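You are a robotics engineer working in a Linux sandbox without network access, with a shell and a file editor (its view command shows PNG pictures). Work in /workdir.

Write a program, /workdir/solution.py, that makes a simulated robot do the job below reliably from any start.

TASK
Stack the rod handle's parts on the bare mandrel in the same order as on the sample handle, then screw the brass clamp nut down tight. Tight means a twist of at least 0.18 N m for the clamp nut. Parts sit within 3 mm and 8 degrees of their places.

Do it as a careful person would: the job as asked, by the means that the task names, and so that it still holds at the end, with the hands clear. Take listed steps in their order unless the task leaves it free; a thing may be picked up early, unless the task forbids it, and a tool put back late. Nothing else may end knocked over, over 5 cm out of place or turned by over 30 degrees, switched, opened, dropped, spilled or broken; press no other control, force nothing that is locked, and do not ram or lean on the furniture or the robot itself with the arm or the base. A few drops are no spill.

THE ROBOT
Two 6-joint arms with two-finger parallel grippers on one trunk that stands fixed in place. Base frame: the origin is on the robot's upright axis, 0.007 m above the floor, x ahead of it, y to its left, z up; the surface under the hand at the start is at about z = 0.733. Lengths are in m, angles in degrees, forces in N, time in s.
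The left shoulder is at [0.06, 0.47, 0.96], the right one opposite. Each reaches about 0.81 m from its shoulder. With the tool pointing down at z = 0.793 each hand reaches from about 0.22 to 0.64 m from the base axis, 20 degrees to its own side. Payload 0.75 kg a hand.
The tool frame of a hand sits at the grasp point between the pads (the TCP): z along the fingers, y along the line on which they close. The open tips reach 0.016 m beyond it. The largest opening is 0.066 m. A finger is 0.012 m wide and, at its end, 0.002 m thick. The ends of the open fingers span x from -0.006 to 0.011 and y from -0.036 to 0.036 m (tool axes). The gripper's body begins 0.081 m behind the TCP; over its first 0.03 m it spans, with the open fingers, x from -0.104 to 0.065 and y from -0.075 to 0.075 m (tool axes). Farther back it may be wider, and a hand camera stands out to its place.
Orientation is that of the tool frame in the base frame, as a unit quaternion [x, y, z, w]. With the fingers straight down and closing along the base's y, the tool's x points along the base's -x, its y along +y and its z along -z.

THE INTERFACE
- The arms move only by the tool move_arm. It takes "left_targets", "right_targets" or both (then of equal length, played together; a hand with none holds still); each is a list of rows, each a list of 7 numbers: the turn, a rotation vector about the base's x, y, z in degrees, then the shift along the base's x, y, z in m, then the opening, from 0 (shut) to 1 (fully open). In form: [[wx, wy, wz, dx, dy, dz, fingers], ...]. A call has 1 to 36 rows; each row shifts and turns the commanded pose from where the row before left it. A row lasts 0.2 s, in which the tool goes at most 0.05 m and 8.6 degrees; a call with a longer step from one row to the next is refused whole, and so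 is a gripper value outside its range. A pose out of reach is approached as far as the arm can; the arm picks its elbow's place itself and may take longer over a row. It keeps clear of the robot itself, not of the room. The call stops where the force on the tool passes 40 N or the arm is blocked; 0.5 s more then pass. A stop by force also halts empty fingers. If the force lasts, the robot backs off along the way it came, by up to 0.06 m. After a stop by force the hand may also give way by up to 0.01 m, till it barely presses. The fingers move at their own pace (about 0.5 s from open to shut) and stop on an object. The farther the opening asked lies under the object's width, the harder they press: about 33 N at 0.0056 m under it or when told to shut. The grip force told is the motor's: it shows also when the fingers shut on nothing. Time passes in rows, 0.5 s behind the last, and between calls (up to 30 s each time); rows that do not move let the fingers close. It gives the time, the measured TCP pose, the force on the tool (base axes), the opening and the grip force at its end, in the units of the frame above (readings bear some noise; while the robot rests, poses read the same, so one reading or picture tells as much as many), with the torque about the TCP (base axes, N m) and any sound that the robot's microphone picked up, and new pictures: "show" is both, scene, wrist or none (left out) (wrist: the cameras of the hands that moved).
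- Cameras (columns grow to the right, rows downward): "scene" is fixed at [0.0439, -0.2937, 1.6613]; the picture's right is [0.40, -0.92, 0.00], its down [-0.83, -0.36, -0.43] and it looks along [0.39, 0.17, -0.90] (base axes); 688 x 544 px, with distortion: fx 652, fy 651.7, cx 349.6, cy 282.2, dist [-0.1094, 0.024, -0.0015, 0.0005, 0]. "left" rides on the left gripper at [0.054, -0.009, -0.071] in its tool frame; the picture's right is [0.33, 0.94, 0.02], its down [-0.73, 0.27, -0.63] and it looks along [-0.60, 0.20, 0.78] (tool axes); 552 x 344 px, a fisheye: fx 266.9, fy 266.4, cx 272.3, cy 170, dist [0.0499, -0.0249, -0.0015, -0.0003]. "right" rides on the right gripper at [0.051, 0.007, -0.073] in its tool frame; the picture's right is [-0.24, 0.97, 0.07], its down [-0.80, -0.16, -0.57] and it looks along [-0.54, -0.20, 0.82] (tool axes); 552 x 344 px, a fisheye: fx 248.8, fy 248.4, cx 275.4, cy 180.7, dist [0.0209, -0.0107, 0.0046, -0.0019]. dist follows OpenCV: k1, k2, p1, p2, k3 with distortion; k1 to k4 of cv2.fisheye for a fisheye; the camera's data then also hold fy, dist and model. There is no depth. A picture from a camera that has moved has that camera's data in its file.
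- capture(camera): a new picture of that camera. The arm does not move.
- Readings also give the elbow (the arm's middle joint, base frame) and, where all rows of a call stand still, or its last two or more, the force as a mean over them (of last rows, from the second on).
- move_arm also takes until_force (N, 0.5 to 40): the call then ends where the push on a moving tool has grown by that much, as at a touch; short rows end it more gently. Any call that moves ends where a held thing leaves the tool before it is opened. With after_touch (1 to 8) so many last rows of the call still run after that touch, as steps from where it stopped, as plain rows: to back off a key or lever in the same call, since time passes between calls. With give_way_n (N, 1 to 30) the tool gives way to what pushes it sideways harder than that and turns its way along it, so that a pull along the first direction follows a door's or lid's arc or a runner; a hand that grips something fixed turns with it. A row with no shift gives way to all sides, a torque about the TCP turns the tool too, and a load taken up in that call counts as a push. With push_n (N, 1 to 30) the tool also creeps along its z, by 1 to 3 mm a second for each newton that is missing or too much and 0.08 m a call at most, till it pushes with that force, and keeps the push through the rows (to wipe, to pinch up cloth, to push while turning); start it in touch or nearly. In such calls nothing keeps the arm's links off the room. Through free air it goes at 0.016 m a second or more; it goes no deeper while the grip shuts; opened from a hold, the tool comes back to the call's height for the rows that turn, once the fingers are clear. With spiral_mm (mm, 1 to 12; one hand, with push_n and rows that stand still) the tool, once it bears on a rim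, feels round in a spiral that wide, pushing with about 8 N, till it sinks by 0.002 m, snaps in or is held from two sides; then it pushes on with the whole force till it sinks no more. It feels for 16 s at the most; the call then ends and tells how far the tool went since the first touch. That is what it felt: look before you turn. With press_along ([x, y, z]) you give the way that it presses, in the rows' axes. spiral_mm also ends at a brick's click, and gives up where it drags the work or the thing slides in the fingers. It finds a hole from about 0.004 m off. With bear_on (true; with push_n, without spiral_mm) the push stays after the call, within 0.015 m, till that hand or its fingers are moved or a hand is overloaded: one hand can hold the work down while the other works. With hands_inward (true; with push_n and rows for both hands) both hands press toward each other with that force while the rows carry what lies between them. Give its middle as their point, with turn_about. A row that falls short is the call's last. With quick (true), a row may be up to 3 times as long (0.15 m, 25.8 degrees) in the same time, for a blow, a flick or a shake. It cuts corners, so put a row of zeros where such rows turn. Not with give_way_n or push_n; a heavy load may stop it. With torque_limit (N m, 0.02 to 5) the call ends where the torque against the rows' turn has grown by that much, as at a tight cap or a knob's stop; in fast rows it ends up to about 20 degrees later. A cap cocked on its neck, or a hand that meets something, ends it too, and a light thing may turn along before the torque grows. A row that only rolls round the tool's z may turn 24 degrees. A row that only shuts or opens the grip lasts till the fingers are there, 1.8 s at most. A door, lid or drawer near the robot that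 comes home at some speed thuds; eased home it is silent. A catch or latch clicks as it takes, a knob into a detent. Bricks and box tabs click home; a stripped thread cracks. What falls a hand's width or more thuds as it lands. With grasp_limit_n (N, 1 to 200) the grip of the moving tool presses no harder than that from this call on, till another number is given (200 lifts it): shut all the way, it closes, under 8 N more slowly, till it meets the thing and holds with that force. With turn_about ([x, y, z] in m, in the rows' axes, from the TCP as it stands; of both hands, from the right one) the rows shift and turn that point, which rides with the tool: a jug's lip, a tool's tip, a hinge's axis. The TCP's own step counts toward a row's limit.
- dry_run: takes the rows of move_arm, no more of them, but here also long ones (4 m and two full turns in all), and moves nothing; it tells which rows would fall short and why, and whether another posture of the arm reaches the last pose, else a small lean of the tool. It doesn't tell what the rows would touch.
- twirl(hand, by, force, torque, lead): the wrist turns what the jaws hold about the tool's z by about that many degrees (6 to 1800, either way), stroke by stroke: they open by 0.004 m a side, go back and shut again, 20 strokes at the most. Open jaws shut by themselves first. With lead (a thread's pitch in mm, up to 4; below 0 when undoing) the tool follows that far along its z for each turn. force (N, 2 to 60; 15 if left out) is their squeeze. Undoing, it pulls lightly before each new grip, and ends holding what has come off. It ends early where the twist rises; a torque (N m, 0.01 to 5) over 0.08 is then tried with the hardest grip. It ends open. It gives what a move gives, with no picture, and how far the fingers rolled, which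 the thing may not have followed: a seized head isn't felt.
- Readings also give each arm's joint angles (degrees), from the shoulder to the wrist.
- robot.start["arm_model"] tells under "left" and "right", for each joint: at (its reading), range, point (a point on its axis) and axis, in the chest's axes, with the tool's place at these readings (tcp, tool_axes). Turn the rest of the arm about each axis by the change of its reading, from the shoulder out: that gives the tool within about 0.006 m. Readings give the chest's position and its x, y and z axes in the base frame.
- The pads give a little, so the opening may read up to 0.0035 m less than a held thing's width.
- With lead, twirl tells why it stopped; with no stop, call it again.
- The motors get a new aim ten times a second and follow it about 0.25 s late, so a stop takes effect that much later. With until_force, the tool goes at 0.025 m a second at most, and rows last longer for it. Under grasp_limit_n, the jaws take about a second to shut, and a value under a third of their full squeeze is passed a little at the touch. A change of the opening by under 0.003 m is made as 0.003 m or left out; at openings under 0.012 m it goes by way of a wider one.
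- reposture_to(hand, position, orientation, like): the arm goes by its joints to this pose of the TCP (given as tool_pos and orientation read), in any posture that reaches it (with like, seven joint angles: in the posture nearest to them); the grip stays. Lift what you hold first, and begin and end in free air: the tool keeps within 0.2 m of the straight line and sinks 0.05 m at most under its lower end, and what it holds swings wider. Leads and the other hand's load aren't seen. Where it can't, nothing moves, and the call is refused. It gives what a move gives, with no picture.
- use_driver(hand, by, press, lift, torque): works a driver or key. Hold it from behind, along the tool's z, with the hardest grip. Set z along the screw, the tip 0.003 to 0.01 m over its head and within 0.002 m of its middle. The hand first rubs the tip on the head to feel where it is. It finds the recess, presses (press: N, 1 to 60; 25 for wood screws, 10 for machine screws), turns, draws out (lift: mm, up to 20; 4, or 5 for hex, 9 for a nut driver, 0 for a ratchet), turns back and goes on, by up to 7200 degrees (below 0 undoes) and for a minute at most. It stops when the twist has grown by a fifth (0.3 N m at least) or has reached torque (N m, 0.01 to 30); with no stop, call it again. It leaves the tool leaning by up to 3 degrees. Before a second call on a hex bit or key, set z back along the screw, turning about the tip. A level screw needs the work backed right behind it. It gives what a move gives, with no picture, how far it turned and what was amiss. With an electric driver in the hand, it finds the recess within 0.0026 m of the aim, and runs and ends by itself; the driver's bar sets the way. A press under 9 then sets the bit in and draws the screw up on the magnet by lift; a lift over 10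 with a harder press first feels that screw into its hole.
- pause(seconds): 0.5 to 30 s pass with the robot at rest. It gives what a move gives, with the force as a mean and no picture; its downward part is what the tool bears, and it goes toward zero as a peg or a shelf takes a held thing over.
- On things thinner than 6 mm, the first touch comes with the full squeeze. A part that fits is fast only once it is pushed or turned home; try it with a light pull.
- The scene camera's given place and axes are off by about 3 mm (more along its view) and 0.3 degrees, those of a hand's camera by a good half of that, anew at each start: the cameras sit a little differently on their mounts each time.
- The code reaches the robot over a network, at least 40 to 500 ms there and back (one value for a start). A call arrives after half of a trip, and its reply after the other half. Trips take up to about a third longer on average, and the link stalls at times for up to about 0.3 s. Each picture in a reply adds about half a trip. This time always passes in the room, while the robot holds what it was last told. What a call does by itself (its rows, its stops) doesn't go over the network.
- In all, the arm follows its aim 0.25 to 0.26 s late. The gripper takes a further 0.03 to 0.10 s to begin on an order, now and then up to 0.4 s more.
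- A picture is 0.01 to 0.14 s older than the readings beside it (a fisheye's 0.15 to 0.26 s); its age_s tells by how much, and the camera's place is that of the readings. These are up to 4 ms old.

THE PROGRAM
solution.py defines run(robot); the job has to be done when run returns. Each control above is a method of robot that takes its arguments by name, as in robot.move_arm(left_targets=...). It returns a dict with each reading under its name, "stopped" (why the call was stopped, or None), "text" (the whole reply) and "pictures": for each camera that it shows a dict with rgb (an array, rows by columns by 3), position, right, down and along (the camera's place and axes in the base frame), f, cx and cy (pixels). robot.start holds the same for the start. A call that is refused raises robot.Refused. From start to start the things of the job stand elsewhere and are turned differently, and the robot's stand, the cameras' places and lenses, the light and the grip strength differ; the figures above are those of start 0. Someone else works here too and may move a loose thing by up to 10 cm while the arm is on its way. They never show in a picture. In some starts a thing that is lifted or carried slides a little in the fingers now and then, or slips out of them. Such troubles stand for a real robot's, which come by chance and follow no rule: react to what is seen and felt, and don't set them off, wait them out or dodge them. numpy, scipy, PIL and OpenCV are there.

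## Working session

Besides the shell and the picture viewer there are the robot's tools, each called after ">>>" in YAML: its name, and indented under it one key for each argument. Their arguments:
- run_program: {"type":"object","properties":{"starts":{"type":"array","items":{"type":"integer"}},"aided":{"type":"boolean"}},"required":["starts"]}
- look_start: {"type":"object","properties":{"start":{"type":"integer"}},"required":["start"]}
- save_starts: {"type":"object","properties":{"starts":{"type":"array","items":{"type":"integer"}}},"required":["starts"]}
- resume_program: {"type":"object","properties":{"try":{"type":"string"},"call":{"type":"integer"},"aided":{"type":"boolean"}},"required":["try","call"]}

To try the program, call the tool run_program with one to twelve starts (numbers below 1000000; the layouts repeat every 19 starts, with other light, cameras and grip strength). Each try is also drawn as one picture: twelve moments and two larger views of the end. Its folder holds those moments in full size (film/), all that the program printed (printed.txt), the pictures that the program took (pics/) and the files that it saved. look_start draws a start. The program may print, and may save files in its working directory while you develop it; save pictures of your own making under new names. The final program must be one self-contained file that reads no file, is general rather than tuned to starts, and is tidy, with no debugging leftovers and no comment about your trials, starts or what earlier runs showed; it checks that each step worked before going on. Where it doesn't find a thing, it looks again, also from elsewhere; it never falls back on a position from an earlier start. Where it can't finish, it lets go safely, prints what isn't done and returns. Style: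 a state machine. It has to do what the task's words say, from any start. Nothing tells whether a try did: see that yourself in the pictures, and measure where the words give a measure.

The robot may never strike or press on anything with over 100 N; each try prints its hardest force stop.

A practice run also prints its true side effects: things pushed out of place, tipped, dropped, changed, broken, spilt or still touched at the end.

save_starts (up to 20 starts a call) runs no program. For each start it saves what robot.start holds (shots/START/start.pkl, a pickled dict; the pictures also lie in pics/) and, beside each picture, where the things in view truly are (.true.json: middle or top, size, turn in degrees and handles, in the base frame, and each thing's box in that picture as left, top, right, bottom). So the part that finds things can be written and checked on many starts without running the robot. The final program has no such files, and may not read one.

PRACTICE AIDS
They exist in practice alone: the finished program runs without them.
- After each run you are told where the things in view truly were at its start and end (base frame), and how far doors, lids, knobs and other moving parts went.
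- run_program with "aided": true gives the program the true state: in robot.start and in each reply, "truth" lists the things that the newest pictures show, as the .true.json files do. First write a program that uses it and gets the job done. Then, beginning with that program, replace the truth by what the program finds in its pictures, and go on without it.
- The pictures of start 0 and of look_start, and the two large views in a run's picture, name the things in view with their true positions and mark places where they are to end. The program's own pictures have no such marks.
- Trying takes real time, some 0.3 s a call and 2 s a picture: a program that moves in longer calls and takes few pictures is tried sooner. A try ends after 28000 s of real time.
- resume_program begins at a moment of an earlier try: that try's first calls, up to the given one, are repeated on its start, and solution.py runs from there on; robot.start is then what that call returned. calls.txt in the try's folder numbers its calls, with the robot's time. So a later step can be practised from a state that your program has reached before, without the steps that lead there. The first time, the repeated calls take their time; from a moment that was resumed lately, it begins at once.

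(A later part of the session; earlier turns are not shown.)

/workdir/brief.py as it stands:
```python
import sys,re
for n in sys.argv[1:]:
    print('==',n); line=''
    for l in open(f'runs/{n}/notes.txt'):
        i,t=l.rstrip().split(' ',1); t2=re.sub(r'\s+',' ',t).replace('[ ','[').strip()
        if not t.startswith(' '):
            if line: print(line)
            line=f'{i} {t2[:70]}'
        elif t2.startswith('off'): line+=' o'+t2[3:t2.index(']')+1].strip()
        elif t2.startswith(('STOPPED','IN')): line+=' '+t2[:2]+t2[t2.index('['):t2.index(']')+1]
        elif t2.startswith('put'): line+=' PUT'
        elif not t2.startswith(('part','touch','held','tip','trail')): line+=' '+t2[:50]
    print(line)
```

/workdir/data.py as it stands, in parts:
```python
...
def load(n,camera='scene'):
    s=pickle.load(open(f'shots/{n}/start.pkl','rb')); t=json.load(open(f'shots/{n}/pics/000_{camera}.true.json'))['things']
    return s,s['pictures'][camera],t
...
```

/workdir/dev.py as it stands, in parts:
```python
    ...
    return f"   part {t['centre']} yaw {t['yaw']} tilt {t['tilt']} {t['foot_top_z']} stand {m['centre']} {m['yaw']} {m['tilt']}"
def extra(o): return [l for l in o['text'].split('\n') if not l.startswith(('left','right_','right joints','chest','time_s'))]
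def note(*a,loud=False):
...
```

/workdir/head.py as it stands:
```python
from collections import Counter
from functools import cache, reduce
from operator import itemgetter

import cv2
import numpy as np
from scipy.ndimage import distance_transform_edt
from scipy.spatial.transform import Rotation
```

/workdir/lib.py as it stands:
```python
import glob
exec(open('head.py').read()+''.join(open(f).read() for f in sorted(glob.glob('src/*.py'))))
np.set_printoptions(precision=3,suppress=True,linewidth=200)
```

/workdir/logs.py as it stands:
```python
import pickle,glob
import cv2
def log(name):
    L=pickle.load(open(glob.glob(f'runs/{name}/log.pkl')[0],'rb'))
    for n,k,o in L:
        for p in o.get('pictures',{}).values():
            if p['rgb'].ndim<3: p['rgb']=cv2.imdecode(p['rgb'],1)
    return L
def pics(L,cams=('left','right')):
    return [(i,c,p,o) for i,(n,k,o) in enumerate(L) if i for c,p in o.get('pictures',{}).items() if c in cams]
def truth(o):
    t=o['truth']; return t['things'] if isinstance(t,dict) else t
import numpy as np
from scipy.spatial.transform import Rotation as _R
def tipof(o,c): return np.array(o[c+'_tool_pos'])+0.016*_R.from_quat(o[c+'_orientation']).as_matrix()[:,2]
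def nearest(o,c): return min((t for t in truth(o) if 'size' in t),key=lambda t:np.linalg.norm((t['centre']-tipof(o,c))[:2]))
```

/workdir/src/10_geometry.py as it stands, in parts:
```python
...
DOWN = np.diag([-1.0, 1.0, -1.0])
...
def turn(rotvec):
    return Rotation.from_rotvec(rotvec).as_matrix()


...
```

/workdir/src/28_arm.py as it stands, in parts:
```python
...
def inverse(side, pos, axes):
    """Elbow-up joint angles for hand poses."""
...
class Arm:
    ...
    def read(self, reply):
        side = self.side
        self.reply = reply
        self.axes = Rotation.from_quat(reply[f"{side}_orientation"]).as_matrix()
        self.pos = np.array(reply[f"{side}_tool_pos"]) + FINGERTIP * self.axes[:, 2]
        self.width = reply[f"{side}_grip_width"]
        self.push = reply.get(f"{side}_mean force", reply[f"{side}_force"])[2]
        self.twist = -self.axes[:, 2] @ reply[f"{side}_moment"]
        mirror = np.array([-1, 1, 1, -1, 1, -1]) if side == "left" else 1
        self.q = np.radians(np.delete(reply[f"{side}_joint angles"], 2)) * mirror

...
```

```bash
cd /workdir && for n in 10 2 5; do echo == $n; grep -E "centre|tighten|torque|Setback| sample" runs/028_start$n/notes.txt | tr -s ' ' | sed 's/stopped in row.*asked/TQ/; s/; the commanded.*pose//; s/centre/c/; s/Setback: the//' | cut -c1-190 | tr '\n' ';' | cut -c1-3300; echo; done
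```

```text
== 10
19 sample [452.8 228.2 738. ] 0.03 0.45 True;20 sample [452.7 228.1 738. ] 0.03 0.49 True;24  butt ring is not where it was;381 Setback: out of reach;769 c [ 0.2 -0.1 -8.2];775 c [ 0.4 0.2 -8.9];781 c [ 0.8 -0.2 -9.4];787 c [ -0.4 -0.5 -10.2];793 c [ 0.8 -0.9 -10.8];799 c [ -0.5 -1.1 -11.4];805 c [ 0.4 -1.9 -12.2];811 c [ 0.1 0.1 -12.7];817 c [ -0. -0.1 -13.4];823 c [ 0.5 -0.8 -13.9];829 c [ 0.8 -2.1 -14.8];835 c [ -2.8 -2.2 -15.2];837 TQ is now the measured one -53;841 c [ 0.3 -0. -15.1];861 tighten [-0.04, -0.02, -0.0, 0.06, 0.05, -0.03] [0.16, 0.16, 0.18, 0.14, 0.15, 0.19, 0.23, 0.28, 0.28] 0.6;

== 2
12 sample [395.4 181.7 737.1] 0.03 0.47 True;13 sample [399.9 187.3 737.1] 0.03 0.52 True;318  long cork has slipped;1008  clamp nut is not where it was;1013  clamp nut is not where it was;1026  clamp nut is not in sight;1065 c [ 0.8 -0.2 -5.3];1071 c [ 0.2 -0.2 -5.7];1077 c [-0.3 0.2 -6.4];1083 c [-0.1 -0.2 -6.9];1089 c [ 0.8 -0.4 -7.4];1095 c [ 0.7 0.5 -8. ];1101 c [-0.1 -0.3 -8.6];1107 c [ 0.2 0. -9.2];1113 c [-0.2 0.3 -9.8];1119 c [ 0.4 -0.3 -10.3];1125 c [ 0.2 -0.2 -10.9];1131 c [ 0.5 -0.1 -11.7];1133 TQ is now the measured one -52;1137 c [ 0.1 -0.7 -12.1];1172 tighten [0.05, 0.03, -0.01, -0.05, 0.02, 0.03] [0.17, 0.17, 0.17, 0.15, 0.15, 0.15, 0.13, 0.18, 0.13, 0.17, 0.19, 0.11, 0.15, 0.17, 0.19] 1.6;1176 c [ -1.3 0.4 -11.4];1178 TQ is now the measured one -83;1182 c [ -2.8 1.4 -11.4];1213 tighten [-0.0, 0.03, -0.01, -0.01, 0.02, 0.02] [0.16, 0.16, 0.15, 0.13, 0.16, 0.16, 0.2, 0.17, 0.17, 0.2, 0.16, 0.21, 0.19, 0.18, 0.07] 2.3;1217 c [ 0.4 2.3 -11.5];1219 TQ is now the measured one -60;1223 c [ -2. 6. -11.4];1260 tighten [0.0, 0.02, 0.03, 0.01, 0.03, 0.05] [0.12, 0.18, 0.14, 0.18, 0.13, 0.23, 0.1, 0.24, 0.25, 0.1, 0.17, 0.11, 0.17, 0.19, 0.23] 2.3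;1262  nut is not on the mandrel;1267  nut is not on the mandrel;1272  clamp nut is not where it was;1277  clamp nut is not where it was;

== 5
12 sample [463.9 195.2 732.6] 0.03 0.56 ['butt ring', 'blue ring', 'long cork', 'burl ring', 'red ring', 'winding check', 'reel seat', 'blue ring', 'short cork', 'burl ring'];13 sample [460.9 196.2 732.6] 0.03 0.56 True;14 sample [461.8 196.7 732.6] 0.03 0.54 ['butt ring', 'blue ring', 'long cork', 'burl ring', 'red ring', 'winding check', 'reel seat', 'blue ring', 'short cork', 'burl ring'];18  butt ring is not where it was;24  butt ring is not where it was;59  butt ring is not where it was;819 c [-3.2 -0.5 -5.4];825 c [-0.4 -0.5 -5.4];831 c [-0.6 -0.7 -5.4];837 c [-1.8 -0.7 -5.4];843 c [-1. 0.3 -5.6];849 c [-0.6 -0.9 -5.5];874 tighten [0.02, 0.03, 0.0, -0.01, -0.02, 0.01] [0.04, 0.08, 0.04, 0.04, 0.07, 0.04, 0.05, 0.04, 0.06, 0.05, 0.05, 0.04, 0.03, 0.02, 0.07] 7.2;878 c [-2.2 0.8 -5.6];884 c [-0.2 0. -5.7];890 c [-0.4 -0.2 -5.7];896 c [-0.7 -0.3 -6.1];902 c [-1.8 1.4 -6.7];908 c [ 6.4 -2.4 -6.7];910 Setback: stopped in row 17 (left hand): the held thing left the tool is now the;922 c [-2.9 -0. -7.6];928 c [-0.1 -0.4 -7.2];930 TQ is now the measured one -49;934 c [-1.2 -0.9 -7.4];962 tighten [0.0, 0.03, -0.0, 0.02, 0.02, 0.05] [0.02, 0.02, 0.0, 0.0, -0.02, 0.02, 0.02, -0.0, 0.01, 0.02, -0.0, 0.01, -0.02, 0.01, -0.02] 5.3;966 c [-0.4 -0.5 -7.4];972 c [-0.3 -0.1 -7.5];978 c [-0.5 -0.2 -7.5];984 c [-0.1 -0.4 -7.5];986 TQ is now the measured one 82;990 c [ 0.6 0.9 -8.1];1026 tighten [-0.01, 0.07, 0.05, 0.05, 0.02, 0.05] [-0.0, 0.01, -0.03, 0.0, -0.0, -0.03, -0.04, -0.02, -0.01, 0.02, 0.03, 0.01, -0.02, 0.01, 0.03] 4.6;1030 c [-0.1 1.3 -7.4];1036 c [-1.4 -0.3 -7.5];1042 c [-0.8 -0.2 -7.6];1048 c [-0.4 -0.5 -7.4];1054 c [-0.3 0.3 -7.5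];1056 TQ is now the measured one -2;1060 c [ 0.9 -0.4 -7. ];1090 tighten [0.02, 0.01, 0.03, 0.05, 0.03, 0.02] [-0.03, 0.01, 0.02, -0.02, 0.01, -0.03, 0.02, -0.01, 0.01, -0.01, -0.02, 0.01, 0.01, 0.0, -0.01] 5.7;1094 c [ 0.3 0.5 -7.4];1100 c [-2.5 0.1 -7.1];1106 c [-2.3 2.1 -7.5];1112 c [-3.6 0.2 -6.6];1118 c [-2.9 0.2 -7.3];1124 c [-3.5 -0.1 -7.1];1162 tighten [0.02, 0.0, 0.04, 0.02, -0.01, 0.03] [-0.01, 0.01, -0.01, -0.01, 0.02, 0.02, -0.01, 0.0, 0.05, 0.02, 0.03, 0.03, 0.01, 0.05, 0.01] 5.6;1166 c [-0.9 2.4 -7. ];1168 TQ is now the measured one 74;1172 c [-7.3 -1.7 -7.2];1209 tighten [0.02, -0.02, 0.01, -0.01, 0.04, 0.02] [0.01, 0.02, 0.01, 0.0, 0.03, 0.0, 0.04, 0.1, 0.03, 0.1, 0.04, 0.05, 0.05, 0.04, 0.1] 5.5;1211  nut is not on the mandrel;1223 c [-2.6 2.2 -8.4];1225 TQ is now the measured one -9;1229 c [-1.7 0.8 -8.2];1259 tighten [0.01, -0.01, -0.01, 0.01, 0.03, 0.01] [0.02, -0.01, -0.02, -0.0, 0.0, 0.01, 0.04, 0.04, 0.04, 0.04, -0.01, -0.01, -0.02, -0.01, 0.02] 4.4;1263 c [-0.4 -0.3 -7.4];1269 c [-0.2 0.5 -7.8];1275 c [-0.1 0.3 -7.9];1281 c [ 0. -0.8 -8. ];1287 c [-0.8 0.9 -8.2];1293 c [ 0.4 0.1 -8. ];1299 c [-0.2 -0.1 -7.9];1330 tighten [0.01, -0.0, 0.06, -0.01, 0.03, 0.01] [0.02, 0.01, 0.01, -0.01, 0.04, 0.03, -0.01, -0.01, 0.01, -0.0, -0.02, -0.01, -0.04, 0.02, -0.01] 4.7;1334 c [-0.6 -0.5 -7.9];1340 c [-0.5 0.4 -7.8];1346 c [-0.7 -0.7 -7.9];1352 c [-0.8 1.1 -8. ];1358 c [-0.2 1. -8. ];1364 c [-0.6 -0.1 -7.8];1399 tighten [0.03, 0.02, 0.01, 0.04, -0.01, 0.04] [-0.01, 0.03, -0.01, 0.0, 0.03, 0.01, 0.0, 0.02, 0.02, 0.01, 0.0, 0.02, 0.02, 0.03, 0.01] 4.8;1403 c [ 0.5 0.6 -7.7];1409 c [-2.6 0.8 -7.6];1415 c 
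```

```bash
cd /workdir && export OMP_NUM_THREADS=1 && cat > nutlog.py <<'E'
import sys,pickle,numpy as np
from logs import *
np.set_printoptions(precision=0,suppress=True)
name,a,b=sys.argv[1],int(sys.argv[2]),int(sys.argv[3]); L=pickle.load(open(f'runs/{name}/log.pkl','rb')); w=0; last=None
for i in range(a,min(b,len(L))):
    n,k,o=L[i]; side='left' if 'left_targets' in k else 'right'
    if n!='move_arm': continue
    if k[side+'_targets'][-1][6]==0: w=o[side+'_grip_width']; fz=o.get(side+'_mean force',o[side+'_force'])[2]; continue
    if o.get('pictures') and w:
        T={t['name']:t for t in truth(o)}; N,M=T.get('clamp nut'),T.get('mandrel stand')
        if N and M: print(i,f"w{w*1000:.1f} Fz{fz:.0f} nut z{N['centre'][2]*1000:.0f} y{N['yaw']:.0f} t{N['tilt']:.0f} stand y{M['yaw']:.0f} t{M['tilt']:.0f}",np.array(M['centre'][:2])*1000,'hand',(tipof(o,side)-N['centre'])*1000); w=0
E
python nutlog.py 028_start1 515 722; echo; python nutlog.py 028_start5 800 1000; echo; python nutlog.py 028_start2 1115 1265
```

```text
523 w25.6 Fz4 nut z965 y146 t0 stand y-100 t0 [496. -31.] hand [-0.  3. 47.]
537 w23.7 Fz-1 nut z965 y59 t0 stand y-100 t0 [495. -31.] hand [  3.   2. -11.]
574 w25.3 Fz5 nut z965 y54 t0 stand y-101 t0 [496. -31.] hand [  3.   3. -23.]
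580 w26.2 Fz0 nut z964 y21 t0 stand y-102 t0 [495. -30.] hand [  7.   2. -30.]
620 w25.3 Fz2 nut z964 y21 t0 stand y-102 t0 [495. -30.] hand [  7.   4. -49.]
626 w25.6 Fz2 nut z964 y-4 t0 stand y-110 t0 [496. -23.] hand [  9.   2. -57.]
665 w22.4 Fz8 nut z965 y-12 t0 stand y-110 t0 [497. -23.] hand [ 11.   2. -75.]
683 w24.3 Fz-3 nut z964 y-31 t0 stand y-114 t0 [497. -24.] hand [ 6.  3. -2.]

809 w25.6 Fz7 nut z959 y145 t0 stand y-88 t0 [445.  85.] hand [ 1.  1. 55.]
823 w25.6 Fz-1 nut z959 y117 t0 stand y-88 t0 [445.  85.] hand [  0.  -1. -11.]
829 w25.6 Fz-2 nut z959 y47 t0 stand y-88 t0 [445.  85.] hand [  0.  -1. -10.]
835 w25.3 Fz1 nut z959 y22 t0 stand y-92 t0 [444.  85.] hand [  1.  -1. -12.]
841 w25.0 Fz-1 nut z959 y-27 t0 stand y-94 t0 [443.  85.] hand [ -0.  -2. -12.]
847 w25.0 Fz-7 nut z959 y-30 t0 stand y-94 t0 [443.  85.] hand [  0.  -1. -13.]
876 w23.4 Fz-12 nut z959 y-76 t0 stand y-100 t0 [441.  85.] hand [  2.  -2. -10.]
882 w25.3 Fz-1 nut z959 y-76 t0 stand y-100 t0 [441.  85.] hand [ -0.  -1. -14.]
888 w25.3 Fz-1 nut z959 y-78 t0 stand y-100 t0 [441.  85.] hand [  0.  -1. -13.]
894 w24.6 Fz-7 nut z958 y131 t0 stand y-103 t0 [440.  85.] hand [  0.  -1. -13.]
900 w25.0 Fz-12 nut z958 y-46 t0 stand y-113 t0 [439.  86.] hand [ 2. -3. -7.]
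906 w24.6 Fz-13 nut z958 y147 t1 stand y-147 t1 [442.  81.] hand [ -4.   4. -12.]
926 w25.0 Fz-0 nut z957 y75 t0 stand y-136 t0 [449.  87.] hand [ -1.  -2. -20.]
932 w24.3 Fz-2 nut z957 y41 t0 stand y-136 t0 [449.  87.] hand [ 0. -0. -8.]
964 w24.6 Fz-5 nut z957 y41 t0 stand y-136 t0 [449.  87.] hand [-1. -2. -9.]
970 w25.3 Fz-2 nut z957 y17 t0 stand y-136 t0 [449.  87.] hand [ -1.  -1. -13.]
976 w25.0 Fz4 nut z957 y8 t0 stand y-136 t0 [449.  87.] hand [ -1.  -1. -13.]
982 w25.0 Fz-4 nut z957 y-4 t0 stand y-136 t0 [449.  86.] hand [ -1.  -0. -14.]
988 w25.3 Fz-1 nut z957 y-43 t0 stand y-137 t0 [448.  87.] hand [ -1.  -2. -13.]

1117 w24.1 Fz-0 nut z951 y19 t0 stand y-57 t0 [293.  22.] hand [-3.  1. -9.]
1123 w24.8 Fz-0 nut z950 y-160 t0 stand y-57 t0 [293.  22.] hand [-3.  2. -7.]
1129 w24.4 Fz-0 nut z950 y20 t0 stand y-57 t0 [293.  22.] hand [-3.  1. -9.]
1135 w26.4 Fz2 nut z950 y-18 t0 stand y-60 t0 [294.  21.] hand [-2.  3. -2.]
1174 w24.8 Fz2 nut z950 y-18 t0 stand y-60 t0 [294.  21.] hand [ -1.   3. -16.]
1180 w25.7 Fz-1 nut z950 y-21 t0 stand y-63 t0 [293.  22.] hand [ -0.   4. -28.]
1215 w24.8 Fz0 nut z950 y-22 t0 stand y-64 t0 [293.  23.] hand [ -4.   4. -36.]
1221 w26.1 Fz1 nut z950 y-31 t0 stand y-73 t0 [290.  25.] hand [ -3.   2. -46.]
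1262 w21.1 Fz5 nut z952 y-41 t3 stand y-83 t3 [290.  23.] hand [  5.  15. -65.]
```

```bash
cd /workdir && export OMP_NUM_THREADS=1 && f(){ awk -v a=$2 -v b=$3 '$1>=a&&$1<=b' runs/028_start$1/notes.txt | grep " nut \[" | sed -E 's/^([0-9]+).*\[.*\[.* (-?[0-9.]+) *\] .*/\1:\2/' | tr '\n' ' '; echo; }; f 5 800 940; f 2 1040 1180; f 10 750 865; cat > t15.py <<'E'
from logs import *; import numpy as np
np.set_printoptions(precision=1,suppress=True)
for name,a,b in (('028_start2',1131,1160),('028_start10',835,856)):
    L=pickle.load(open(f'runs/{name}/log.pkl','rb'))
    for i in range(a,b):
        n,k,o=L[i]; s='left' if 'left_targets' in k else 'right'; T=np.array(k[s+'_targets'])
        print(i,f"dz{T[:,5].sum()*1000:.0f} z{tipof(o,s)[2]*1000:.1f} w{o[s+'_grip_width']*1000:.1f} g{o[s+'_finger_force']:.0f} F{o.get(s+'_mean force',o[s+'_force'])[2]:.0f}",end=' | ')
    print()
E
python t15.py
```

```text
812:-62.1 814:2.4 817:-6.2 818:6. 823:1.4 824:10.5 829:0.5 830:9.6 835:2.1 836:6.7 841:2.1 842:8.9 847:3. 848:9. 876:-0.7 877:4.2 882:3.3 883:8.5 888:1.9 889:6.7 894:2.8 895:5.9 900:-3.6 901:3.3 906:2. 907:3.5 915:-67.2 917:6.5 920:6.9 921:1.5 926:9.8 927:2. 932:-2.5 933:15.2 
1058:-62.8 1060:6.3 1063:9.3 1064:9.3 1069:9.4 1070:9.1 1075:8.5 1076:8.4 1081:8.2 1082:8.2 1087:8.7 1088:8.7 1093:7.5 1094:7.2 1099:7.2 1100:7.1 1105:6.4 1106:5.8 1111:5.4 1112:5.3 1117:6.3 1118:6.3 1123:4.9 1124:4.8 1129:5.5 1130:3.7 1135:-1.9 1136:14.3 1174:13.4 1175:29.6 1180:24.6 
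762:-67.3 764:2. 767:2.7 768:3.4 773:3.4 774:3.6 779:2.5 780:2.7 785:1.5 786:1.7 791:1.7 792:2.6 797:0.9 798:1.5 803:0.6 804:0.7 809:0.6 810:-1.5 815:-1.9 816:-1. 821:-1.8 822:-3.1 827:-3.1 828:-3.7 833:-1.6 834:-3.4 839:-3.6 840:1.1 
1131 dz0 z942.8 w38.6 g0 F-2 | 1132 dz0 z944.0 w26.4 g8 F-1 | 1133 dz0 z942.9 w26.4 g8 F2 | 1134 dz0 z942.9 w38.3 g0 F0 | 1135 dz0 z947.9 w38.3 g0 F-3 | 1136 dz0 z932.2 w38.3 g0 F-2 | 1137 dz0 z932.3 w38.3 g0 F-3 | 1138 dz0 z932.5 w38.3 g0 F-0 | 1139 dz0 z932.5 w38.3 g0 F0 | 1140 dz0 z932.5 w38.3 g0 F-0 | 1141 dz0 z932.5 w38.3 g0 F0 | 1142 dz0 z932.5 w38.3 g0 F-0 | 1143 dz0 z932.5 w38.3 g0 F-0 | 1144 dz0 z932.5 w24.8 g33 F-4 | 1145 dz-2 z932.5 w24.8 g33 F-2 | 1146 dz-2 z932.3 w24.8 g33 F1 | 1147 dz-2 z932.3 w24.8 g34 F0 | 1148 dz-2 z932.3 w24.8 g33 F1 | 1149 dz-2 z932.3 w24.8 g33 F5 | 1150 dz-2 z932.3 w24.8 g33 F3 | 1151 dz-2 z932.3 w24.8 g33 F5 | 1152 dz-2 z932.2 w24.8 g33 F3 | 1153 dz-2 z932.2 w24.8 g33 F3 | 1154 dz-2 z932.2 w24.8 g33 F2 | 1155 dz-2 z932.2 w24.8 g33 F8 | 1156 dz0 z932.2 w24.8 g33 F4 | 1157 dz0 z932.2 w24.8 g33 F4 | 1158 dz0 z932.2 w24.8 g34 F4 | 1159 dz0 z932.2 w24.8 g33 F4 | 
835 dz0 z967.3 w40.6 g0 F1 | 836 dz0 z965.8 w27.7 g5 F0 | 837 dz0 z965.7 w28.0 g6 F-0 | 838 dz0 z965.7 w40.8 g0 F0 | 839 dz0 z967.5 w40.8 g0 F-2 | 840 dz0 z963.4 w40.8 g0 F0 | 841 dz0 z963.4 w40.8 g0 F0 | 842 dz0 z962.6 w40.8 g0 F1 | 843 dz0 z962.6 w40.8 g0 F0 | 844 dz0 z961.7 w40.8 g0 F2 | 845 dz0 z961.5 w40.8 g0 F-1 | 846 dz0 z961.5 w40.8 g0 F-0 | 847 dz0 z961.8 w40.8 g0 F-2 | 848 dz0 z961.8 w27.0 g33 F-0 | 849 dz-2 z961.8 w27.0 g33 F5 | 850 dz-2 z961.8 w27.0 g33 F9 | 851 dz0 z961.8 w27.0 g33 F3 | 852 dz0 z961.8 w27.0 g33 F0 | 853 dz0 z961.8 w27.0 g34 F0 | 854 dz0 z961.8 w27.0 g33 F1 | 855 dz0 z961.8 w26.9 g33 F1 | 
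```

```bash
cd /workdir && export OMP_NUM_THREADS=1 && cat > t15.py <<'E'
from lib import *; from logs import *
np.set_printoptions(precision=1,suppress=True)
for name,I in (('028_start2',(0,1129,1130,1133,1134,1135,1136,1144)),('028_start5',(0,816,817,818,823,824))):
    L=pickle.load(open(f'runs/{name}/log.pkl','rb')); s='left'
    P=np.array(L[0][2][s+'_tool_pos']); A=DOWN
    for i,(n,k,o) in enumerate(L):
        for r in k.get(s+'_targets',[]): A=turn(np.radians(r[:3]))@A; P=P+r[3:6]
        M=Rotation.from_quat(o[s+'_orientation']).as_matrix() if s+'_orientation' in o else None
        if o.get('stopped') and s+'_targets' in k: P=np.array(o[s+'_tool_pos']); A=M
        if i in I:
            q=np.delete(o[s+'_joint angles'],2)*[-1,1,1,-1,1,-1]
            print(i,q,'cmd',np.degrees(inverse(s,P+0.016*A[:,2],A)))
        if i==1133 and name[-1]=='2': print([l for l in o['text'].split('\n') if not l.startswith(('left_','right_','right joints','left joints','chest','time_s'))])
    import collections,re
    print(collections.Counter(re.sub(r'[-\d.]+','#',l)[:150] for n,k,o in L[1:] for l in o['text'].split('\n') if not l.startswith(('left_','right_','right joints','left joints','chest','time_s'))).most_common(9))
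E
python t15.py; grep -l twirl *.py runs/*/calls.txt
```

```text
0 [-54.3  28.9  56.9  -0.1  95.1 -54.2] cmd [-54.3  28.1  58.3   0.   93.6 -54.3]
1129 [-61.2  31.6  63.7  -3.6  85.8  90.3] cmd [-61.3  30.5  65.6  -3.3  83.9  90. ]
1130 [-61.4  31.6  63.4  -3.   86.2 -89.8] cmd [-61.3  30.5  65.6  -3.3  83.9 -90. ]
1133 [-61.3  31.6  63.3  -2.8  85.9 -52.3] cmd [-61.3  31.6  63.4  -2.8  85.7 -52.4]
['stopped in row 5 (left hand): the torque grew by the amount asked; the commanded pose is now the measured one']
1134 [-61.3  31.6  63.3  -2.8  85.9 -52.3] cmd [-61.3  31.6  63.4  -2.8  85.7 -52.4]
1135 [-61.   33.1  59.9  -3.6  89.8  90. ] cmd [-61.3  31.6  63.4  -2.8  85.7  90. ]
1136 [-61.7  33.   63.   -1.9  86.3 -90.3] cmd [-61.3  31.6  63.4  -2.8  85.7 -90. ]
1144 [-61.2  33.   63.   -3.3  86.2 -21. ] cmd [-61.3  31.7  63.3  -2.8  85.8 -21. ]
[('taken', 36), ('stopped in row # (left hand): the torque grew by the amount asked; the commanded pose is now the measured one', 3), ('heard: thud', 2)]
0 [-60.9  21.2  57.   -0.1 102.5 -60.8] cmd [-60.9  20.6  58.    0.  101.4 -60.9]
816 [-45.4  41.1  45.6   1.2  92.1  -0.2] cmd [-45.7  39.8  47.3   1.7  90.3  -0.9]
817 [-45.4  41.6  43.6   1.6  93.6  90.4] cmd [-45.7  39.8  47.3   1.7  90.3  90. ]
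818 [-45.4  41.6  45.7   1.6  91.7 -89.2] cmd [-45.7  39.8  47.3   1.7  90.3 -90. ]
823 [-45.7  41.6  44.9   1.6  93.   90.8] cmd [-45.9  39.4  48.    1.7  90.   90. ]
824 [-45.6  41.6  46.6   1.7  91.4 -88.9] cmd [-45.9  39.4  48.    1.7  90.  -90. ]
[('taken', 28), ('stopped in row # (left hand): the torque grew by the amount asked; the commanded pose is now the measured one', 5), ('heard: thud', 2), ('stopped in row # (left hand): the held thing left the tool; the commanded pose is now the measured one', 1)]
runs/008_start8/calls.txt
runs/010_start8/calls.txt
runs/013_start8/calls.txt
```

```bash
cd /workdir && for r in 008 010 013; do grep -n twirl runs/${r}_start8/calls.txt | cut -c1-200 | head -4; grep -i -E "twirl|rolled|twist" runs/${r}_start8/printed.txt | cut -c1-420 | head -5; done
```

```text
29:29 49.7 s twirl
31:31 52.6 s twirl
33:33 55.5 s twirl
35:35 58.4 s twirl
['fingers rolled: 0.0', 'strokes: 0', 'stopped: the jaws are shut, and hold nothing'] 49.7 [0.3892 0.0827 0.9788] [0.916, 0.402, -0.009, -0.009] [49.4, 32.9, 0.0, 57.3, 0.6, 91.1, -83.3] 0.0 11.993548154830933
['fingers rolled: 0.0', 'strokes: 0', 'stopped: the jaws are shut, and hold nothing'] 52.6 [0.3892 0.0827 0.9788] [0.916, 0.402, -0.009, -0.009] [49.4, 32.9, 0.0, 57.3, 0.6, 91.1, -83.3] 0.0 15.224623203277588
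['fingers rolled: 0.0', 'strokes: 0', 'stopped: the jaws are shut, and hold nothing'] 55.5 [0.3892 0.0827 0.9788] [0.916, 0.402, -0.009, -0.009] [49.4, 32.9, 0.0, 57.3, 0.6, 91.1, -83.3] 0.0 18.934781312942505
['fingers rolled: 0.0', 'strokes: 0', 'stopped: the jaws are shut, and hold nothing'] 58.4 [0.3892 0.0827 0.9788] [0.916, 0.402, -0.009, -0.009] [49.4, 32.9, 0.0, 57.3, 0.6, 91.1, -83.3] 0.0 21.869362354278564
33:33 63.5 s twirl
35:35 66.4 s twirl
37:37 69.3 s twirl
39:39 72.2 s twirl
['fingers rolled: 0.0', 'strokes: 0', 'stopped: the jaws are shut, and hold nothing'] 63.5 [0.3927 0.0701 0.9904] [0.418, 0.908, -0.005, -0.041] [49.3, 39.4, 0.0, 43.8, 2.5, 100.9, 0.2] 0.0 17.9271719455719
['fingers rolled: 0.0', 'strokes: 0', 'stopped: the jaws are shut, and hold nothing'] 66.4 [0.3927 0.0701 0.9904] [0.418, 0.908, -0.005, -0.041] [49.3, 39.4, 0.0, 43.8, 2.5, 100.9, 0.2] 0.0 19.957130432128906
['fingers rolled: 0.0', 'strokes: 0', 'stopped: the jaws are shut, and hold nothing'] 69.3 [0.3927 0.0701 0.9904] [0.418, 0.908, -0.005, -0.041] [49.3, 39.4, 0.0, 43.8, 2.5, 100.9, 0.2] 0.0 22.09223484992981
['fingers rolled: 0.0', 'strokes: 0', 'stopped: the jaws are shut, and hold nothing'] 72.2 [0.3928 0.0701 0.9904] [0.418, 0.908, -0.005, -0.041] [49.3, 39.4, 0.0, 43.8, 2.5, 100.9, 0.2] 0.0 24.05572247505188
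['fingers rolled: 0.0', 'strokes: 0', 'stopped: the jaws are shut, and hold nothing'] 75.1 [0.3928 0.0701 0.9904] [0.418, 0.908, -0.005, -0.041] [49.3, 39.4, 0.0, 43.8, 2.5, 100.9, 0.2] 0.0 26.175586700439453
38:38 133.7 s twirl
40:40 161.1 s twirl
['fingers rolled: 151.0', 'strokes: 3', 'stopped: the grip shut on nothing'] 133.7 [50.3, 35.8, 0.0, 61.2, -0.7, 83.5, -174.0] 0.0105
['fingers rolled: 160.0', 'strokes: 2', 'stopped: the grip shut on nothing'] 161.1 [50.3, 35.7, 0.0, 62.6, -0.7, 81.8, 26.7] 0.007
```

```bash
cd /workdir && cat > nn.sh <<'E'
# usage: nn.sh run from to
awk -v a=$2 -v b=$3 '$1>=a&&$1<=b' runs/$1/notes.txt | grep -v -E "trail|Setback: the .* not where" | tr -s ' ' | sed "s/\[ /[/g; s/'//g; s/; the commanded.*//" | cut -c1-130
E
for a in "028_start3 20 66" "028_start9 15 17" "028_start9 478 500" "028_start5 15 60" "028_start10 22 24" "028_start10 372 384"; do echo "== $a"; sh nn.sh $a; done
```

```text
== 028_start3 20 66
20 sample [413.3 211.9 738. ] 0.03 0.59 True
22 butt ring left [323.3 227.5] [-153. 0.] 0.009 0.021
23 part [-5.3 -10.3 -127.9] dz 5 [1.8 0.8] 0.93 0.92 {reel: 0.73, wind: 0.24}
24 part [12.1 3.5 -42.4] dz 0 [0. 0.] 0.0 0.0 {}
28 butt ring right [360. -62.8] [74. 10.] 0.019 0.029
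29 part [-2.8 3.5 -90.2] dz 31 [-0.9 -2.6] 0.91 0.87 {reel: 0.45, wind: 0.34}
29 part [-5.1 3.5 -124.9] dz -4 [-0.6 -1. ] 0.49 0.3 {reel: 0.26}
30 part [9.8 1.9 -42.5] dz -6 [-0.4 1.5] 0.39 0.36 {reel: 0.38}
30 part [9.8 2. -42.5] dz -6 [-0.3 1.4] 0.38 0.36 {reel: 0.38}
34 butt ring left [330.7 -30.4] [-2. 20.] 0.003 0.018
35 part [-1.8 3.9 -109.3] dz 4 [-0. -0.] 0.08 0.0 {}
39 butt ring left [546. 163.9] [-72. 10.] 0.958 -0.02
40 part [1.8 3.3 -119. ] dz -4 [-0.1 0.1] 0.24 0.09 {}
40 part [36.4 18.8 -139.6] dz -24 [-0.1 -0.1] 0.32 0.08 {}
40 part [2.4 2. -121.8] dz -7 [-0.2 -0. ] 0.27 0.09 {}
44 butt ring right [505.4 -126.9] [78. 10.] 0.014 0.089
45 part [-12.7 28.5 -125.3] dz -8 [0. 0.5] 0.25 0.16 {}
45 part [25. 38.2 -145.8] dz -28 [-0.1 0.2] 0.25 0.22 {}
45 part [-24.9 28. -119.6] dz -2 [0. -0.] 0.15 0.16 {}
45 part [-2. 8.8 -125.6] dz -8 [-0.1 -0. ] 0.23 0.0 {}
49 butt ring left [169.3 156.5] [-181. 30.] 0.955 -0.024
51 part [-9.3 -4.5 -84.8] dz 14 [-0. 0.] 0.1 0.11 {}
51 part [6.5 17.4 -64.3] dz 34 [-0.1 -0. ] 0.1 0.11 {}
51 part [-18.7 -26.6 -97. ] dz 1 [-0.1 0. ] 0.1 0.12 {}
51 part [-23.8 -13.4 -143.9] dz -45 [-0.2 -0.2] 0.22 0.0 {}
56 search 0.3 0.0
56 butt ring left [500. 126.9] [-58. 20.] 0.935 -0.041
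57 part [9.4 0. -134.7] dz -24 [0.3 -0.6] 0.3 0.11 {}
57 part [-13.3 5.1 -114.9] dz -4 [0.3 -0.3] 0.18 0.15 {}
57 part [25.5 2.1 -120.7] dz -10 [-0.3 -0.8] 0.29 0.1 {}
57 part [-8. -39.5 -141.1] dz -31 [0.3 0.2] 0.26 0.15 {}
57 part [10.9 -8.6 -119.9] dz -9 [-0.1 0.1] 0.34 0.03 {}
62 butt ring left [499.9 177.3] [6. 30.] 0.977 -0.017
63 Setback: stopped in row 22 (left hand): the force on the tool passed its limit at 45 N (the reading
66 Not done: still to be put on the mandrel: butt ring, blue ring, blue ring, red ring, burl ring, burl ring, long cork, short cor
66 Not done: the nut is not tight.
== 028_start9 15 17
15 butt ring right [385.8 -132.7] [86. 0.] 0.016 0.031
16 part [8.7 4.4 -135.8] dz -5 [-0.5 0.2] 0.53 0.33 {reel: 0.29}
17 part [2.6 -5.7 -38.7] dz -5 [0.2 0.8] 0.38 0.27 {reel: 0.21, wind: 0.29}
17 part [6.9 21.7 -40.5] dz -7 [-1. -2.9] 0.29 0.06 {}
17 part [5.8 3.5 -40.7] dz -7 [-0.1 0.8] 0.59 0.13 {}
== 028_start9 478 500
480 touch True 0.6 [6.9 7.7 1.4] 0.29
484 reel seat left [655.4 213.2] [-63. 30.] 0.006 0.041
485 part [11.9 -35.5 -90.8] dz 1 [0.8 -2.5] 0.17 0.18 {butt: 0.23}
485 part [-4.2 -35.2 -90.5] dz 2 [-0.1 -2.1] 0.14 0.12 {butt: 0.23}
485 part [-4.2 -7.5 -94.7] dz -2 [-0. -0.] 0.06 0.0 {}
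489 reel seat left [275.9 -10.6] [-46. 0.] 0.01 0.03
490 part [-9.5 -15.6 -130.9] dz -5 [-4.2 2. ] 0.22 0.11 {}
490 part [-10. -12.3 -129.2] dz -4 [-3.6 -1.3] 0.19 0.1 {}
490 part [-8.2 13.5 -154.3] dz -29 [0.1 -0.6] 0.15 0.08 {}
490 part [13. -2. -141.] dz -15 [-0.2 0.3] 0.09 0.09 {}
495 search 0.3 0.0
496 search 0.3 -0.2
496 reel seat right [203.3 -170.2] [174. 30.] 0.003 0.033
497 part [21.2 17.5 -101.8] dz -3 [0.1 1.7] 0.28 0.14 {butt: 0.19}
497 part [-7.5 -13.2 -93.9] dz 5 [-0.1 0.4] 0.1 0.03 {butt: 0.15}
497 part [-26.9 1.7 -93.2] dz 6 [5.2 0.4] 0.09 0.14 {}
497 part [-26.4 -17.1 -91.6] dz 7 [3.9 -2.7] 0.1 0.15 {}
497 part [21.4 17.5 -92. ] dz 7 [1.2 1.5] 0.27 0.14 {}
497 part [-25.6 35.4 -97.6] dz 1 [3.4 -2.7] 0.14 0.09 {}
497 part [3.2 -1.9 -102.8] dz -4 [-1. 2.3] 0.2 0.01 {}
== 028_start5 15 60
16 butt ring right [325. -194.6] [16. 0.] 0.016 0.08
17 part [25.4 -4.9 -110.1] dz 19 [-1.8 -0.1] 0.88 0.79 {reel: 0.7, wind: 0.27}
18 part [-8.4 2.8 -24.3] dz 31 [-4.6 0. ] 0.63 0.83 {reel: 0.79, wind: 0.16}
18 part [-8.4 2.8 -24.5] dz 31 [-4.4 0. ] 0.62 0.83 {reel: 0.78, wind: 0.15}
22 butt ring left [352.8 133.9] [-179. 2.] 0.017 0.03
23 part [6. -6.7 -128. ] dz 0 [1.5 1. ] 0.95 0.94 {reel: 0.77, wind: 0.46}
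24 part [-4.9 -8.5 -36.8] dz 3 [-0. 0.] 0.03 0.0 {}
28 butt ring left [379.9 193.5] [69. 20.] 1.0 0.014
29 part [9.6 -7.2 -113.8] dz 2 [0.1 -1. ] 1.0 0.86 {reel: 0.6, wind: 0.21}
30 part [-1.7 -5.1 -38.6] dz 0 [0.5 -0.5] 0.99 0.67 {reel: 0.44}
37 touch True 2.1 [0.1 0.4 -0.7] 0.81
37 off [-2. 0.2 -2.1] 1.7
38 held [1. 0.7 6.6] [-1.1 -0.2] 0.75 0.0256
39 put down [310. 180.] [-139. 20.]
57 butt ring right [325. -194.6] [16. 0.] 0.016 0.08
58 part [22. -3.8 -109.4] dz 19 [-2. -0.6] 0.87 0.78 {reel: 0.71, wind: 0.24}
59 part [-7.4 0.7 -24.6] dz 31 [-4.7 -0.2] 0.6 0.85 {reel: 0.78, wind: 0.21}
59 part [-7.4 0.7 -24.5] dz 31 [-4.9 -0.3] 0.61 0.86 {reel: 0.78, wind: 0.21}
== 028_start10 22 24
22 butt ring right [241. 67.2] [141. 20.] 0.024 0.028
23 part [2.1 0.6 -110.3] dz 1 [1.8 -0.6] 0.96 0.86 {reel: 0.57, wind: 0.23}
24 part [-6.6 -1.6 -41.6] dz -2 [-0.1 0.1] 0.04 0.0 {}
== 028_start10 372 384
377 touch True 2.0 [0. -0.1 1. ] 0.8
377 off [0.2 -1.5 -2.1] 5.8
378 held [1.1 0.7 2.8] [0.5 0.6] 0.79 0.0259
379 put down [290. -60.] [-89. 20.]
381 Setback: out of reach
381 put down [290. -60.] [-29. 16.]
```

```bash
cd /workdir && cat show.py; for a in "028_start9 465 480" "028_start2 995 1030" "028_start2 300 322" "028_start7 470 495" "028_start7 560 651"; do echo "== $a"; sh nn.sh $a | grep -v -E "^[0-9]+ (search|tip)" | awk '!($2=="part" && s[$1]++>=1)' | cut -c1-100; done
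```

```text
import sys
from logs import *; from mont import mont
# show.py scale cols run:i,j,k ...
ims=[];lab=[]
for a in sys.argv[3:]:
    n,ix=a.split(':'); L=pickle.load(open(f'runs/{n}/log.pkl','rb'))
    for i in map(int,ix.split(',')):
        while not L[i][2].get('pictures'): i-=1
        p=list(L[i][2]['pictures'].values())[0]; ims.append(cv2.imdecode(p['rgb'],1)[...,::-1]); lab.append(f'{n[4:]} {i}')
mont(ims,int(sys.argv[2]),'v/a.png',float(sys.argv[1]),lab)
== 028_start9 465 480
480 touch True 0.6 [6.9 7.7 1.4] 0.29
== 028_start2 995 1030
1006 clamp nut left [303.6 156.2] [-132. 0.] 0.01 0.019
1007 part [-5.9 11.4 -136.7] dz -8 [1.1 -0. ] 0.9 0.78 {}
1008 part [-1. -5. -45.5] dz -13 [0. 0.1] 0.38 0.79 {}
1012 clamp nut left [560.6 129.3] [-74. 20.] 0.006 0.035
1013 part [-1.8 -12.7 -132.7] dz -22 [0.2 -0. ] 0.17 0.0 {}
1026 Setback: the clamp nut is not in sight
1029 clamp nut left [303.5 156.2] [-132. 0.] 0.009 0.021
1030 part [-4.7 9.4 -141.9] dz -13 [0.3 -0.6] 0.52 0.79 {}
== 028_start2 300 322
307 STOPPED [0.4 0. -14.4] drop 3.5
308 held [2. -1.2 -4.3] [-2.1 3.9] 0.38 0.0254
317 STOPPED [0.8 -0.3 5.7] drop -10.4
318 held [-0.1 0. -3. ] [-1.6 3.4] 0.23 0.0251
318 Setback: the long cork has slipped
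319 put down [310. 120.] [-184. 0.]
== 028_start7 470 495
471 IN [1.3 -0.1 -9.7] drop 2.1
471 held [-0.4 -0.6 2.1] [1.3 -1.6] 0.77 0.0212
473 top 0.12 0.5
475 clamp nut right [310.3 -106.6] [85. 14.] 0.022 0.052
476 part [7.8 -0.7 -122.9] dz -5 [-1.2 -0.4] 0.8 0.95 {}
477 part [1.8 -2.8 -34.8] dz -1 [-1.2 0.3] 0.93 0.95 {}
485 touch True 1.0 [-0.2 -0.6 0.9] 0.94
485 off [-0.8 0.5 -1.5] 0.7
486 held [2.7 -0.7 0.5] [0.3 -0.3] 0.96 0.026
487 Setback: stopped in row 4 (right hand): the held thing left the tool
491 clamp nut right [377.7 -122.5] [38. 14.] 0.025 0.028
492 part [3. -4.5 -126.4] dz -8 [-0.4 -1.3] 0.72 0.94 {}
493 part [-0.1 -2.3 -38.3] dz -7 [0.2 -0.6] 0.84 0.95 {}
== 028_start7 560 651
560 part [-1.2 0.2 -124.1] dz -4 [1.4 -0.6] 0.7 0.92 {}
561 part [3.2 -0.8 -41.1] dz -5 [1.9 -0.6] 0.69 0.93 {}
566 touch True 7.8 [-2.6 2.9 2.7] 0.29
573 clamp nut right [680. 36.] [-111. 14.] 0.003 -0.041
573 Setback: the clamp nut is out of reach
579 clamp nut right [680. 36.5] [-111. 14.] 0.003 -0.041
579 Setback: the clamp nut is out of reach
591 Setback: the clamp nut is not in sight
594 clamp nut right [261. -137.] [149. 14.] 0.017 0.038
595 part [0.1 -2.2 -125. ] dz -5 [1. 1.4] 0.73 0.91 {}
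596 part [1.6 1.7 -40. ] dz -5 [0.3 -1.6] 0.7 0.95 {}
602 touch True 7.0 [-0. 0. 4.9] 0.36
602 off [-2.1 0.7 -1.5] 6.2
603 held [4.4 -1.1 6.5] [-1.2 0.5] 0.71 0.026
605 held [4.5 -1. 7.9] [-3.3 -3.5] 0.78 0.026
605 SLID [0.1 0.1 1.5]
612 STOPPED [0.3 -0.2 -1.2] drop 2.1
613 held [6.1 -1.4 12. ] [-1.4 -0.6] 0.73 0.026
613 SLID [1.6 -0.4 4.1]
623 STOPPED [-0.1 -0.6 -0.9] drop 1.4
624 held [5.7 -0.9 12.4] [-1.7 -1.6] 0.76 0.026
632 STOPPED [-1.5 0.5 0.3] drop 1.0
633 Setback: stopped in row 8 (right hand): the held thing left the tool
640 clamp nut right [500. 0.] [37. 20.] 0.975 -0.018
641 part [10.9 6.3 -140.3] dz -3 [-0.5 -0.2] 0.86 0.86 {}
642 Setback: stopped in row 4 (right hand): the force on the tool passed its limit at 43 N (the read
646 clamp nut right [500. 0.] [37. 20.] 0.977 -0.018
647 part [8.8 4.1 -146.5] dz -4 [-1. 0.4] 0.84 0.33 {}
648 Setback: stopped in row 4 (right hand): the force on the tool passed its limit at 49 N (the read
651 Not done: still to be put on the mandrel: clamp nut
651 Not done: the nut is not tight.
```

```bash
cd /workdir && python brief.py 028_start9 028_start2 028_start7 028_start10 028_start5 | sed -E 's/\[([-0-9.]+) ([-0-9.]+) ([-0-9.]+) ?\]/[\1 \2 \3]/g; s/ nut \[.*//' | grep -v -E "^[0-9]+ (centre|tighten|sample|search|tip|Not|Setback)" | sed -E 's/ o\[[^]]*\]/ o/g; s/^([0-9]+ [a-z]+) [a-z]+ ([lr])[a-z]+ \[[^]]*\] \[[^]]*\] [-0-9.]+ [-0-9.]+/\1 \2/' | cut -c1-260 | grep -E " o|=="; python show.py 0.8 4 028_start9:460,480 028_start2:1008,318 028_start7:486,566,624,641
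```

```text
== 028_start9
21 butt l o PUT
49 butt r o o o PUT
117 butt r o o o PUT
182 butt l o ST[-0.3 -0.1 2.2] IN[0.1 -0.3 -10.6] top 0.13 0.97
223 blue l o ST[0.2 -0.1 -4.1] ST[-0.2 -0. 3.5] IN[-0.4 -0.3 -10.6] top 0.0 0.8
270 long r o PUT
298 long l o IN[-0.4 0.1 -16.3] top 0.0 0.84
332 burl l o IN[-0.5 -0.4 -9.9] top 0.0 0.82
364 red r o PUT
406 red l o IN[-0.4 -0.7 -10.4] top 0.06 0.85
439 reel r o o
== 028_start2
15 butt l o ST[0.7 -0.6 3.2] IN[-0.1 0.2 -10.1] top 0.09 0.93
57 blue r o PUT
96 blue l o PUT
127 blue l o IN[-0.2 0.1 -8.6] top 0.0 0.88
157 long r o o PUT
204 long l o PUT
234 long l o PUT
267 long l o ST[-0.2 0.1 0.3] ST[0.2 0. 0.] ST[0.4 0. -14.4] ST[0.8 -0.3 5.7]
338 long l o IN[-0.1 -0.1 -15.2] top 0.0 0.82
372 burl r o PUT
411 burl r o PUT
447 burl l o o o PUT
482 burl l o ST[-0.2 0.5 -1.7] IN[0.1 0.1 -11.1] top 0.01 0.79
520 red l o IN[-0.5 0.6 -10.6] top 0.04 0.76
552 reel r o PUT
590 reel r o PUT
630 reel l o ST[-0. 0.2 -0.] IN[-0.6 0.6 -14.6] top 0.02 0.88
672 blue r o PUT
711 blue l o IN[0. -0.2 -9.6] top 0.01 0.81
740 short l o ST[0.2 0.2 -0.6] IN[-0.2 -0.2 -13.8] top 0.0 0.76
782 burl r o PUT
820 burl l o IN[0.1 -0.2 -10.5] top 0.01 0.8
851 winding l o ST[-0.3 -0.1 0.8] PUT
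894 winding l o ST[0.4 -0.1 -2.5] IN[-0.6 -0.6 -8.9] top 0.0 0.93
931 clamp r o PUT
969 clamp r o PUT
1029 clamp l o IN[-0.5 0. -5.9] top 0.0 0.92
== 028_start7
18 butt r o ST[-0.8 -0.2 2.1] IN[0.4 0.1 -11.1] top 0.05 0.95
54 blue r o ST[-0.8 0.2 -2.1] SLID [-0.9 -0.3 0.2] ST[-0.3 -0.6 -0.1] ST[-1. -0.6 2.2] ST[0.3 0.1 -2.5] ST[0.6 -0.2 -0.3] ST[0.3 0.3 -0.9] IN[0.3 -0.2 -9.3] top 0.0 0.96
133 long r o ST[0.7 -0.2 -2.6] IN[-0.4 -0.1 -17.2] top 0.0 0.84
178 burl r o ST[0.1 0.2 -2.2] IN[0.8 -0.1 -10.4] top 0.0 0.86
218 red r o ST[0.4 0.1 -1.5] IN[0.6 -0.2 -9.5] top 0.07 0.88
254 reel r o ST[0.6 0.1 -2.2] IN[0.2 -0.1 -16.9] top 0.01 0.84
293 blue r o PUT
325 blue r o o IN[0.9 -0.6 -9.6] top 0.79 0.26
363 short r o ST[-0.2 -0.2 -1.9] IN[0.6 -0.1 -13.4] top 0.0 0.8
404 burl r o ST[0.5 -0.3 -2.4] IN[0.7 -0.1 -9.9] SLID [1.3 0.1 0.2] top 0.0 0.74
444 winding r o o IN[1.3 -0.1 -9.7] top 0.12 0.5
475 clamp r o
491 clamp r o o ST[1. 0.1 -3.2] SLID [-10.1 1.5 10.2] ST[-1.6 -0.5 -0.9] SLID [7.4 -0.8 -8.9] PUT
594 clamp r o SLID [0.1 0.1 1.5] ST[0.3 -0.2 -1.2] SLID [1.6 -0.4 4.1] ST[-0.1 -0.6 -0.9] ST[-1.5 0.5 0.3]
== 028_start10
28 butt l o PUT
58 butt r o ST[-1.9 2.1 0.2] ST[0.1 1.2 -0.1] IN[-0.3 0.6 -11.8] top 0.01 0.97
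112 blue r o o o IN[-0.9 0.1 -8.1] top 0.0 0.95
169 long r o IN[-0.6 0.4 -14.4] top 0.0 0.74
202 burl r o IN[0.6 -0. -10.4] top 0.0 0.88
233 red r o ST[0.8 0.3 -1.6] ST[1.5 0.1 -0.5] ST[0.9 0.2 -0.3] IN[0.1 0.2 -10.5] top 0.06 0.63
292 reel l o PUT
324 reel r o ST[0.9 -0.5 -1.3] IN[-0.9 -0.8 -15.6] top 0.04 0.91
366 blue r o PUT
398 blue r o o ST[0.3 0.4 -0.6] IN[-0.7 -0. -9.3] top 0.06 0.88
441 short l o o o PUT
484 short r o IN[-0.5 0.4 -13.4] top 0.0 0.56
517 burl l o o PUT
563 burl r o ST[0.4 0. -2.6] ST[-0.8 0.1 -2.] ST[-0.1 -0.1 2.7] IN[1.1 1.1 -10.6] top 0.0 0.64
618 winding l o PUT
648 winding r o o IN[-0.2 -0.7 -8.9] top 0.0 0.8
689 clamp l o o PUT
732 clamp r o IN[-0.7 0.1 -4.] top 0.0 0.39
== 028_start5
28 butt l o PUT
63 butt l o ST[-0.5 1.2 3.] ST[-0. -0. 0.4] IN[0. 0.5 -12.9] SLID [1.8 -1. -1.9] top 0.11 0.97
105 blue l o o o IN[-0. 0.1 -10.5] top 0.0 0.93
143 long r o PUT
178 long r o PUT
211 long l o PUT
239 long l o ST[-0.4 -0.2 -0.7] ST[0.6 0.3 -0.1] ST[-0.4 0. -0.1] IN[-0.2 -0.2 -14.7] top 0.0 0.81
295 burl l o IN[-0.7 -0.3 -10.5] top 0.81 0.0
320 red r o PUT
366 red r o PUT
408 red l o ST[0.1 0.2 -0.3] IN[-0.6 -0.1 -9.2] top 0.04 0.85
450 winding l o ST[-0.5 0.4 -0.] SLID [-0. 0.8 0.9] ST[-0.8 0.8 -1.] IN[-0.5 -0.2 -8.7] top 0.03 0.76
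500 reel r o PUT
533 reel l o o IN[-0.4 0.1 -16.] top 0.79 0.81
581 blue l o IN[-0.3 0. -9.8] top 0.03 0.74
613 short l o o o IN[-1.1 -0.4 -12.2] top 0.0 0.76
675 burl r o PUT
711 burl l o IN[-0.6 -0.5 -13.] top 0.0 0.91
739 clamp r o PUT
772 clamp l o o IN[-0.6 -0.1 -4.3] top 0.0 0.58
```

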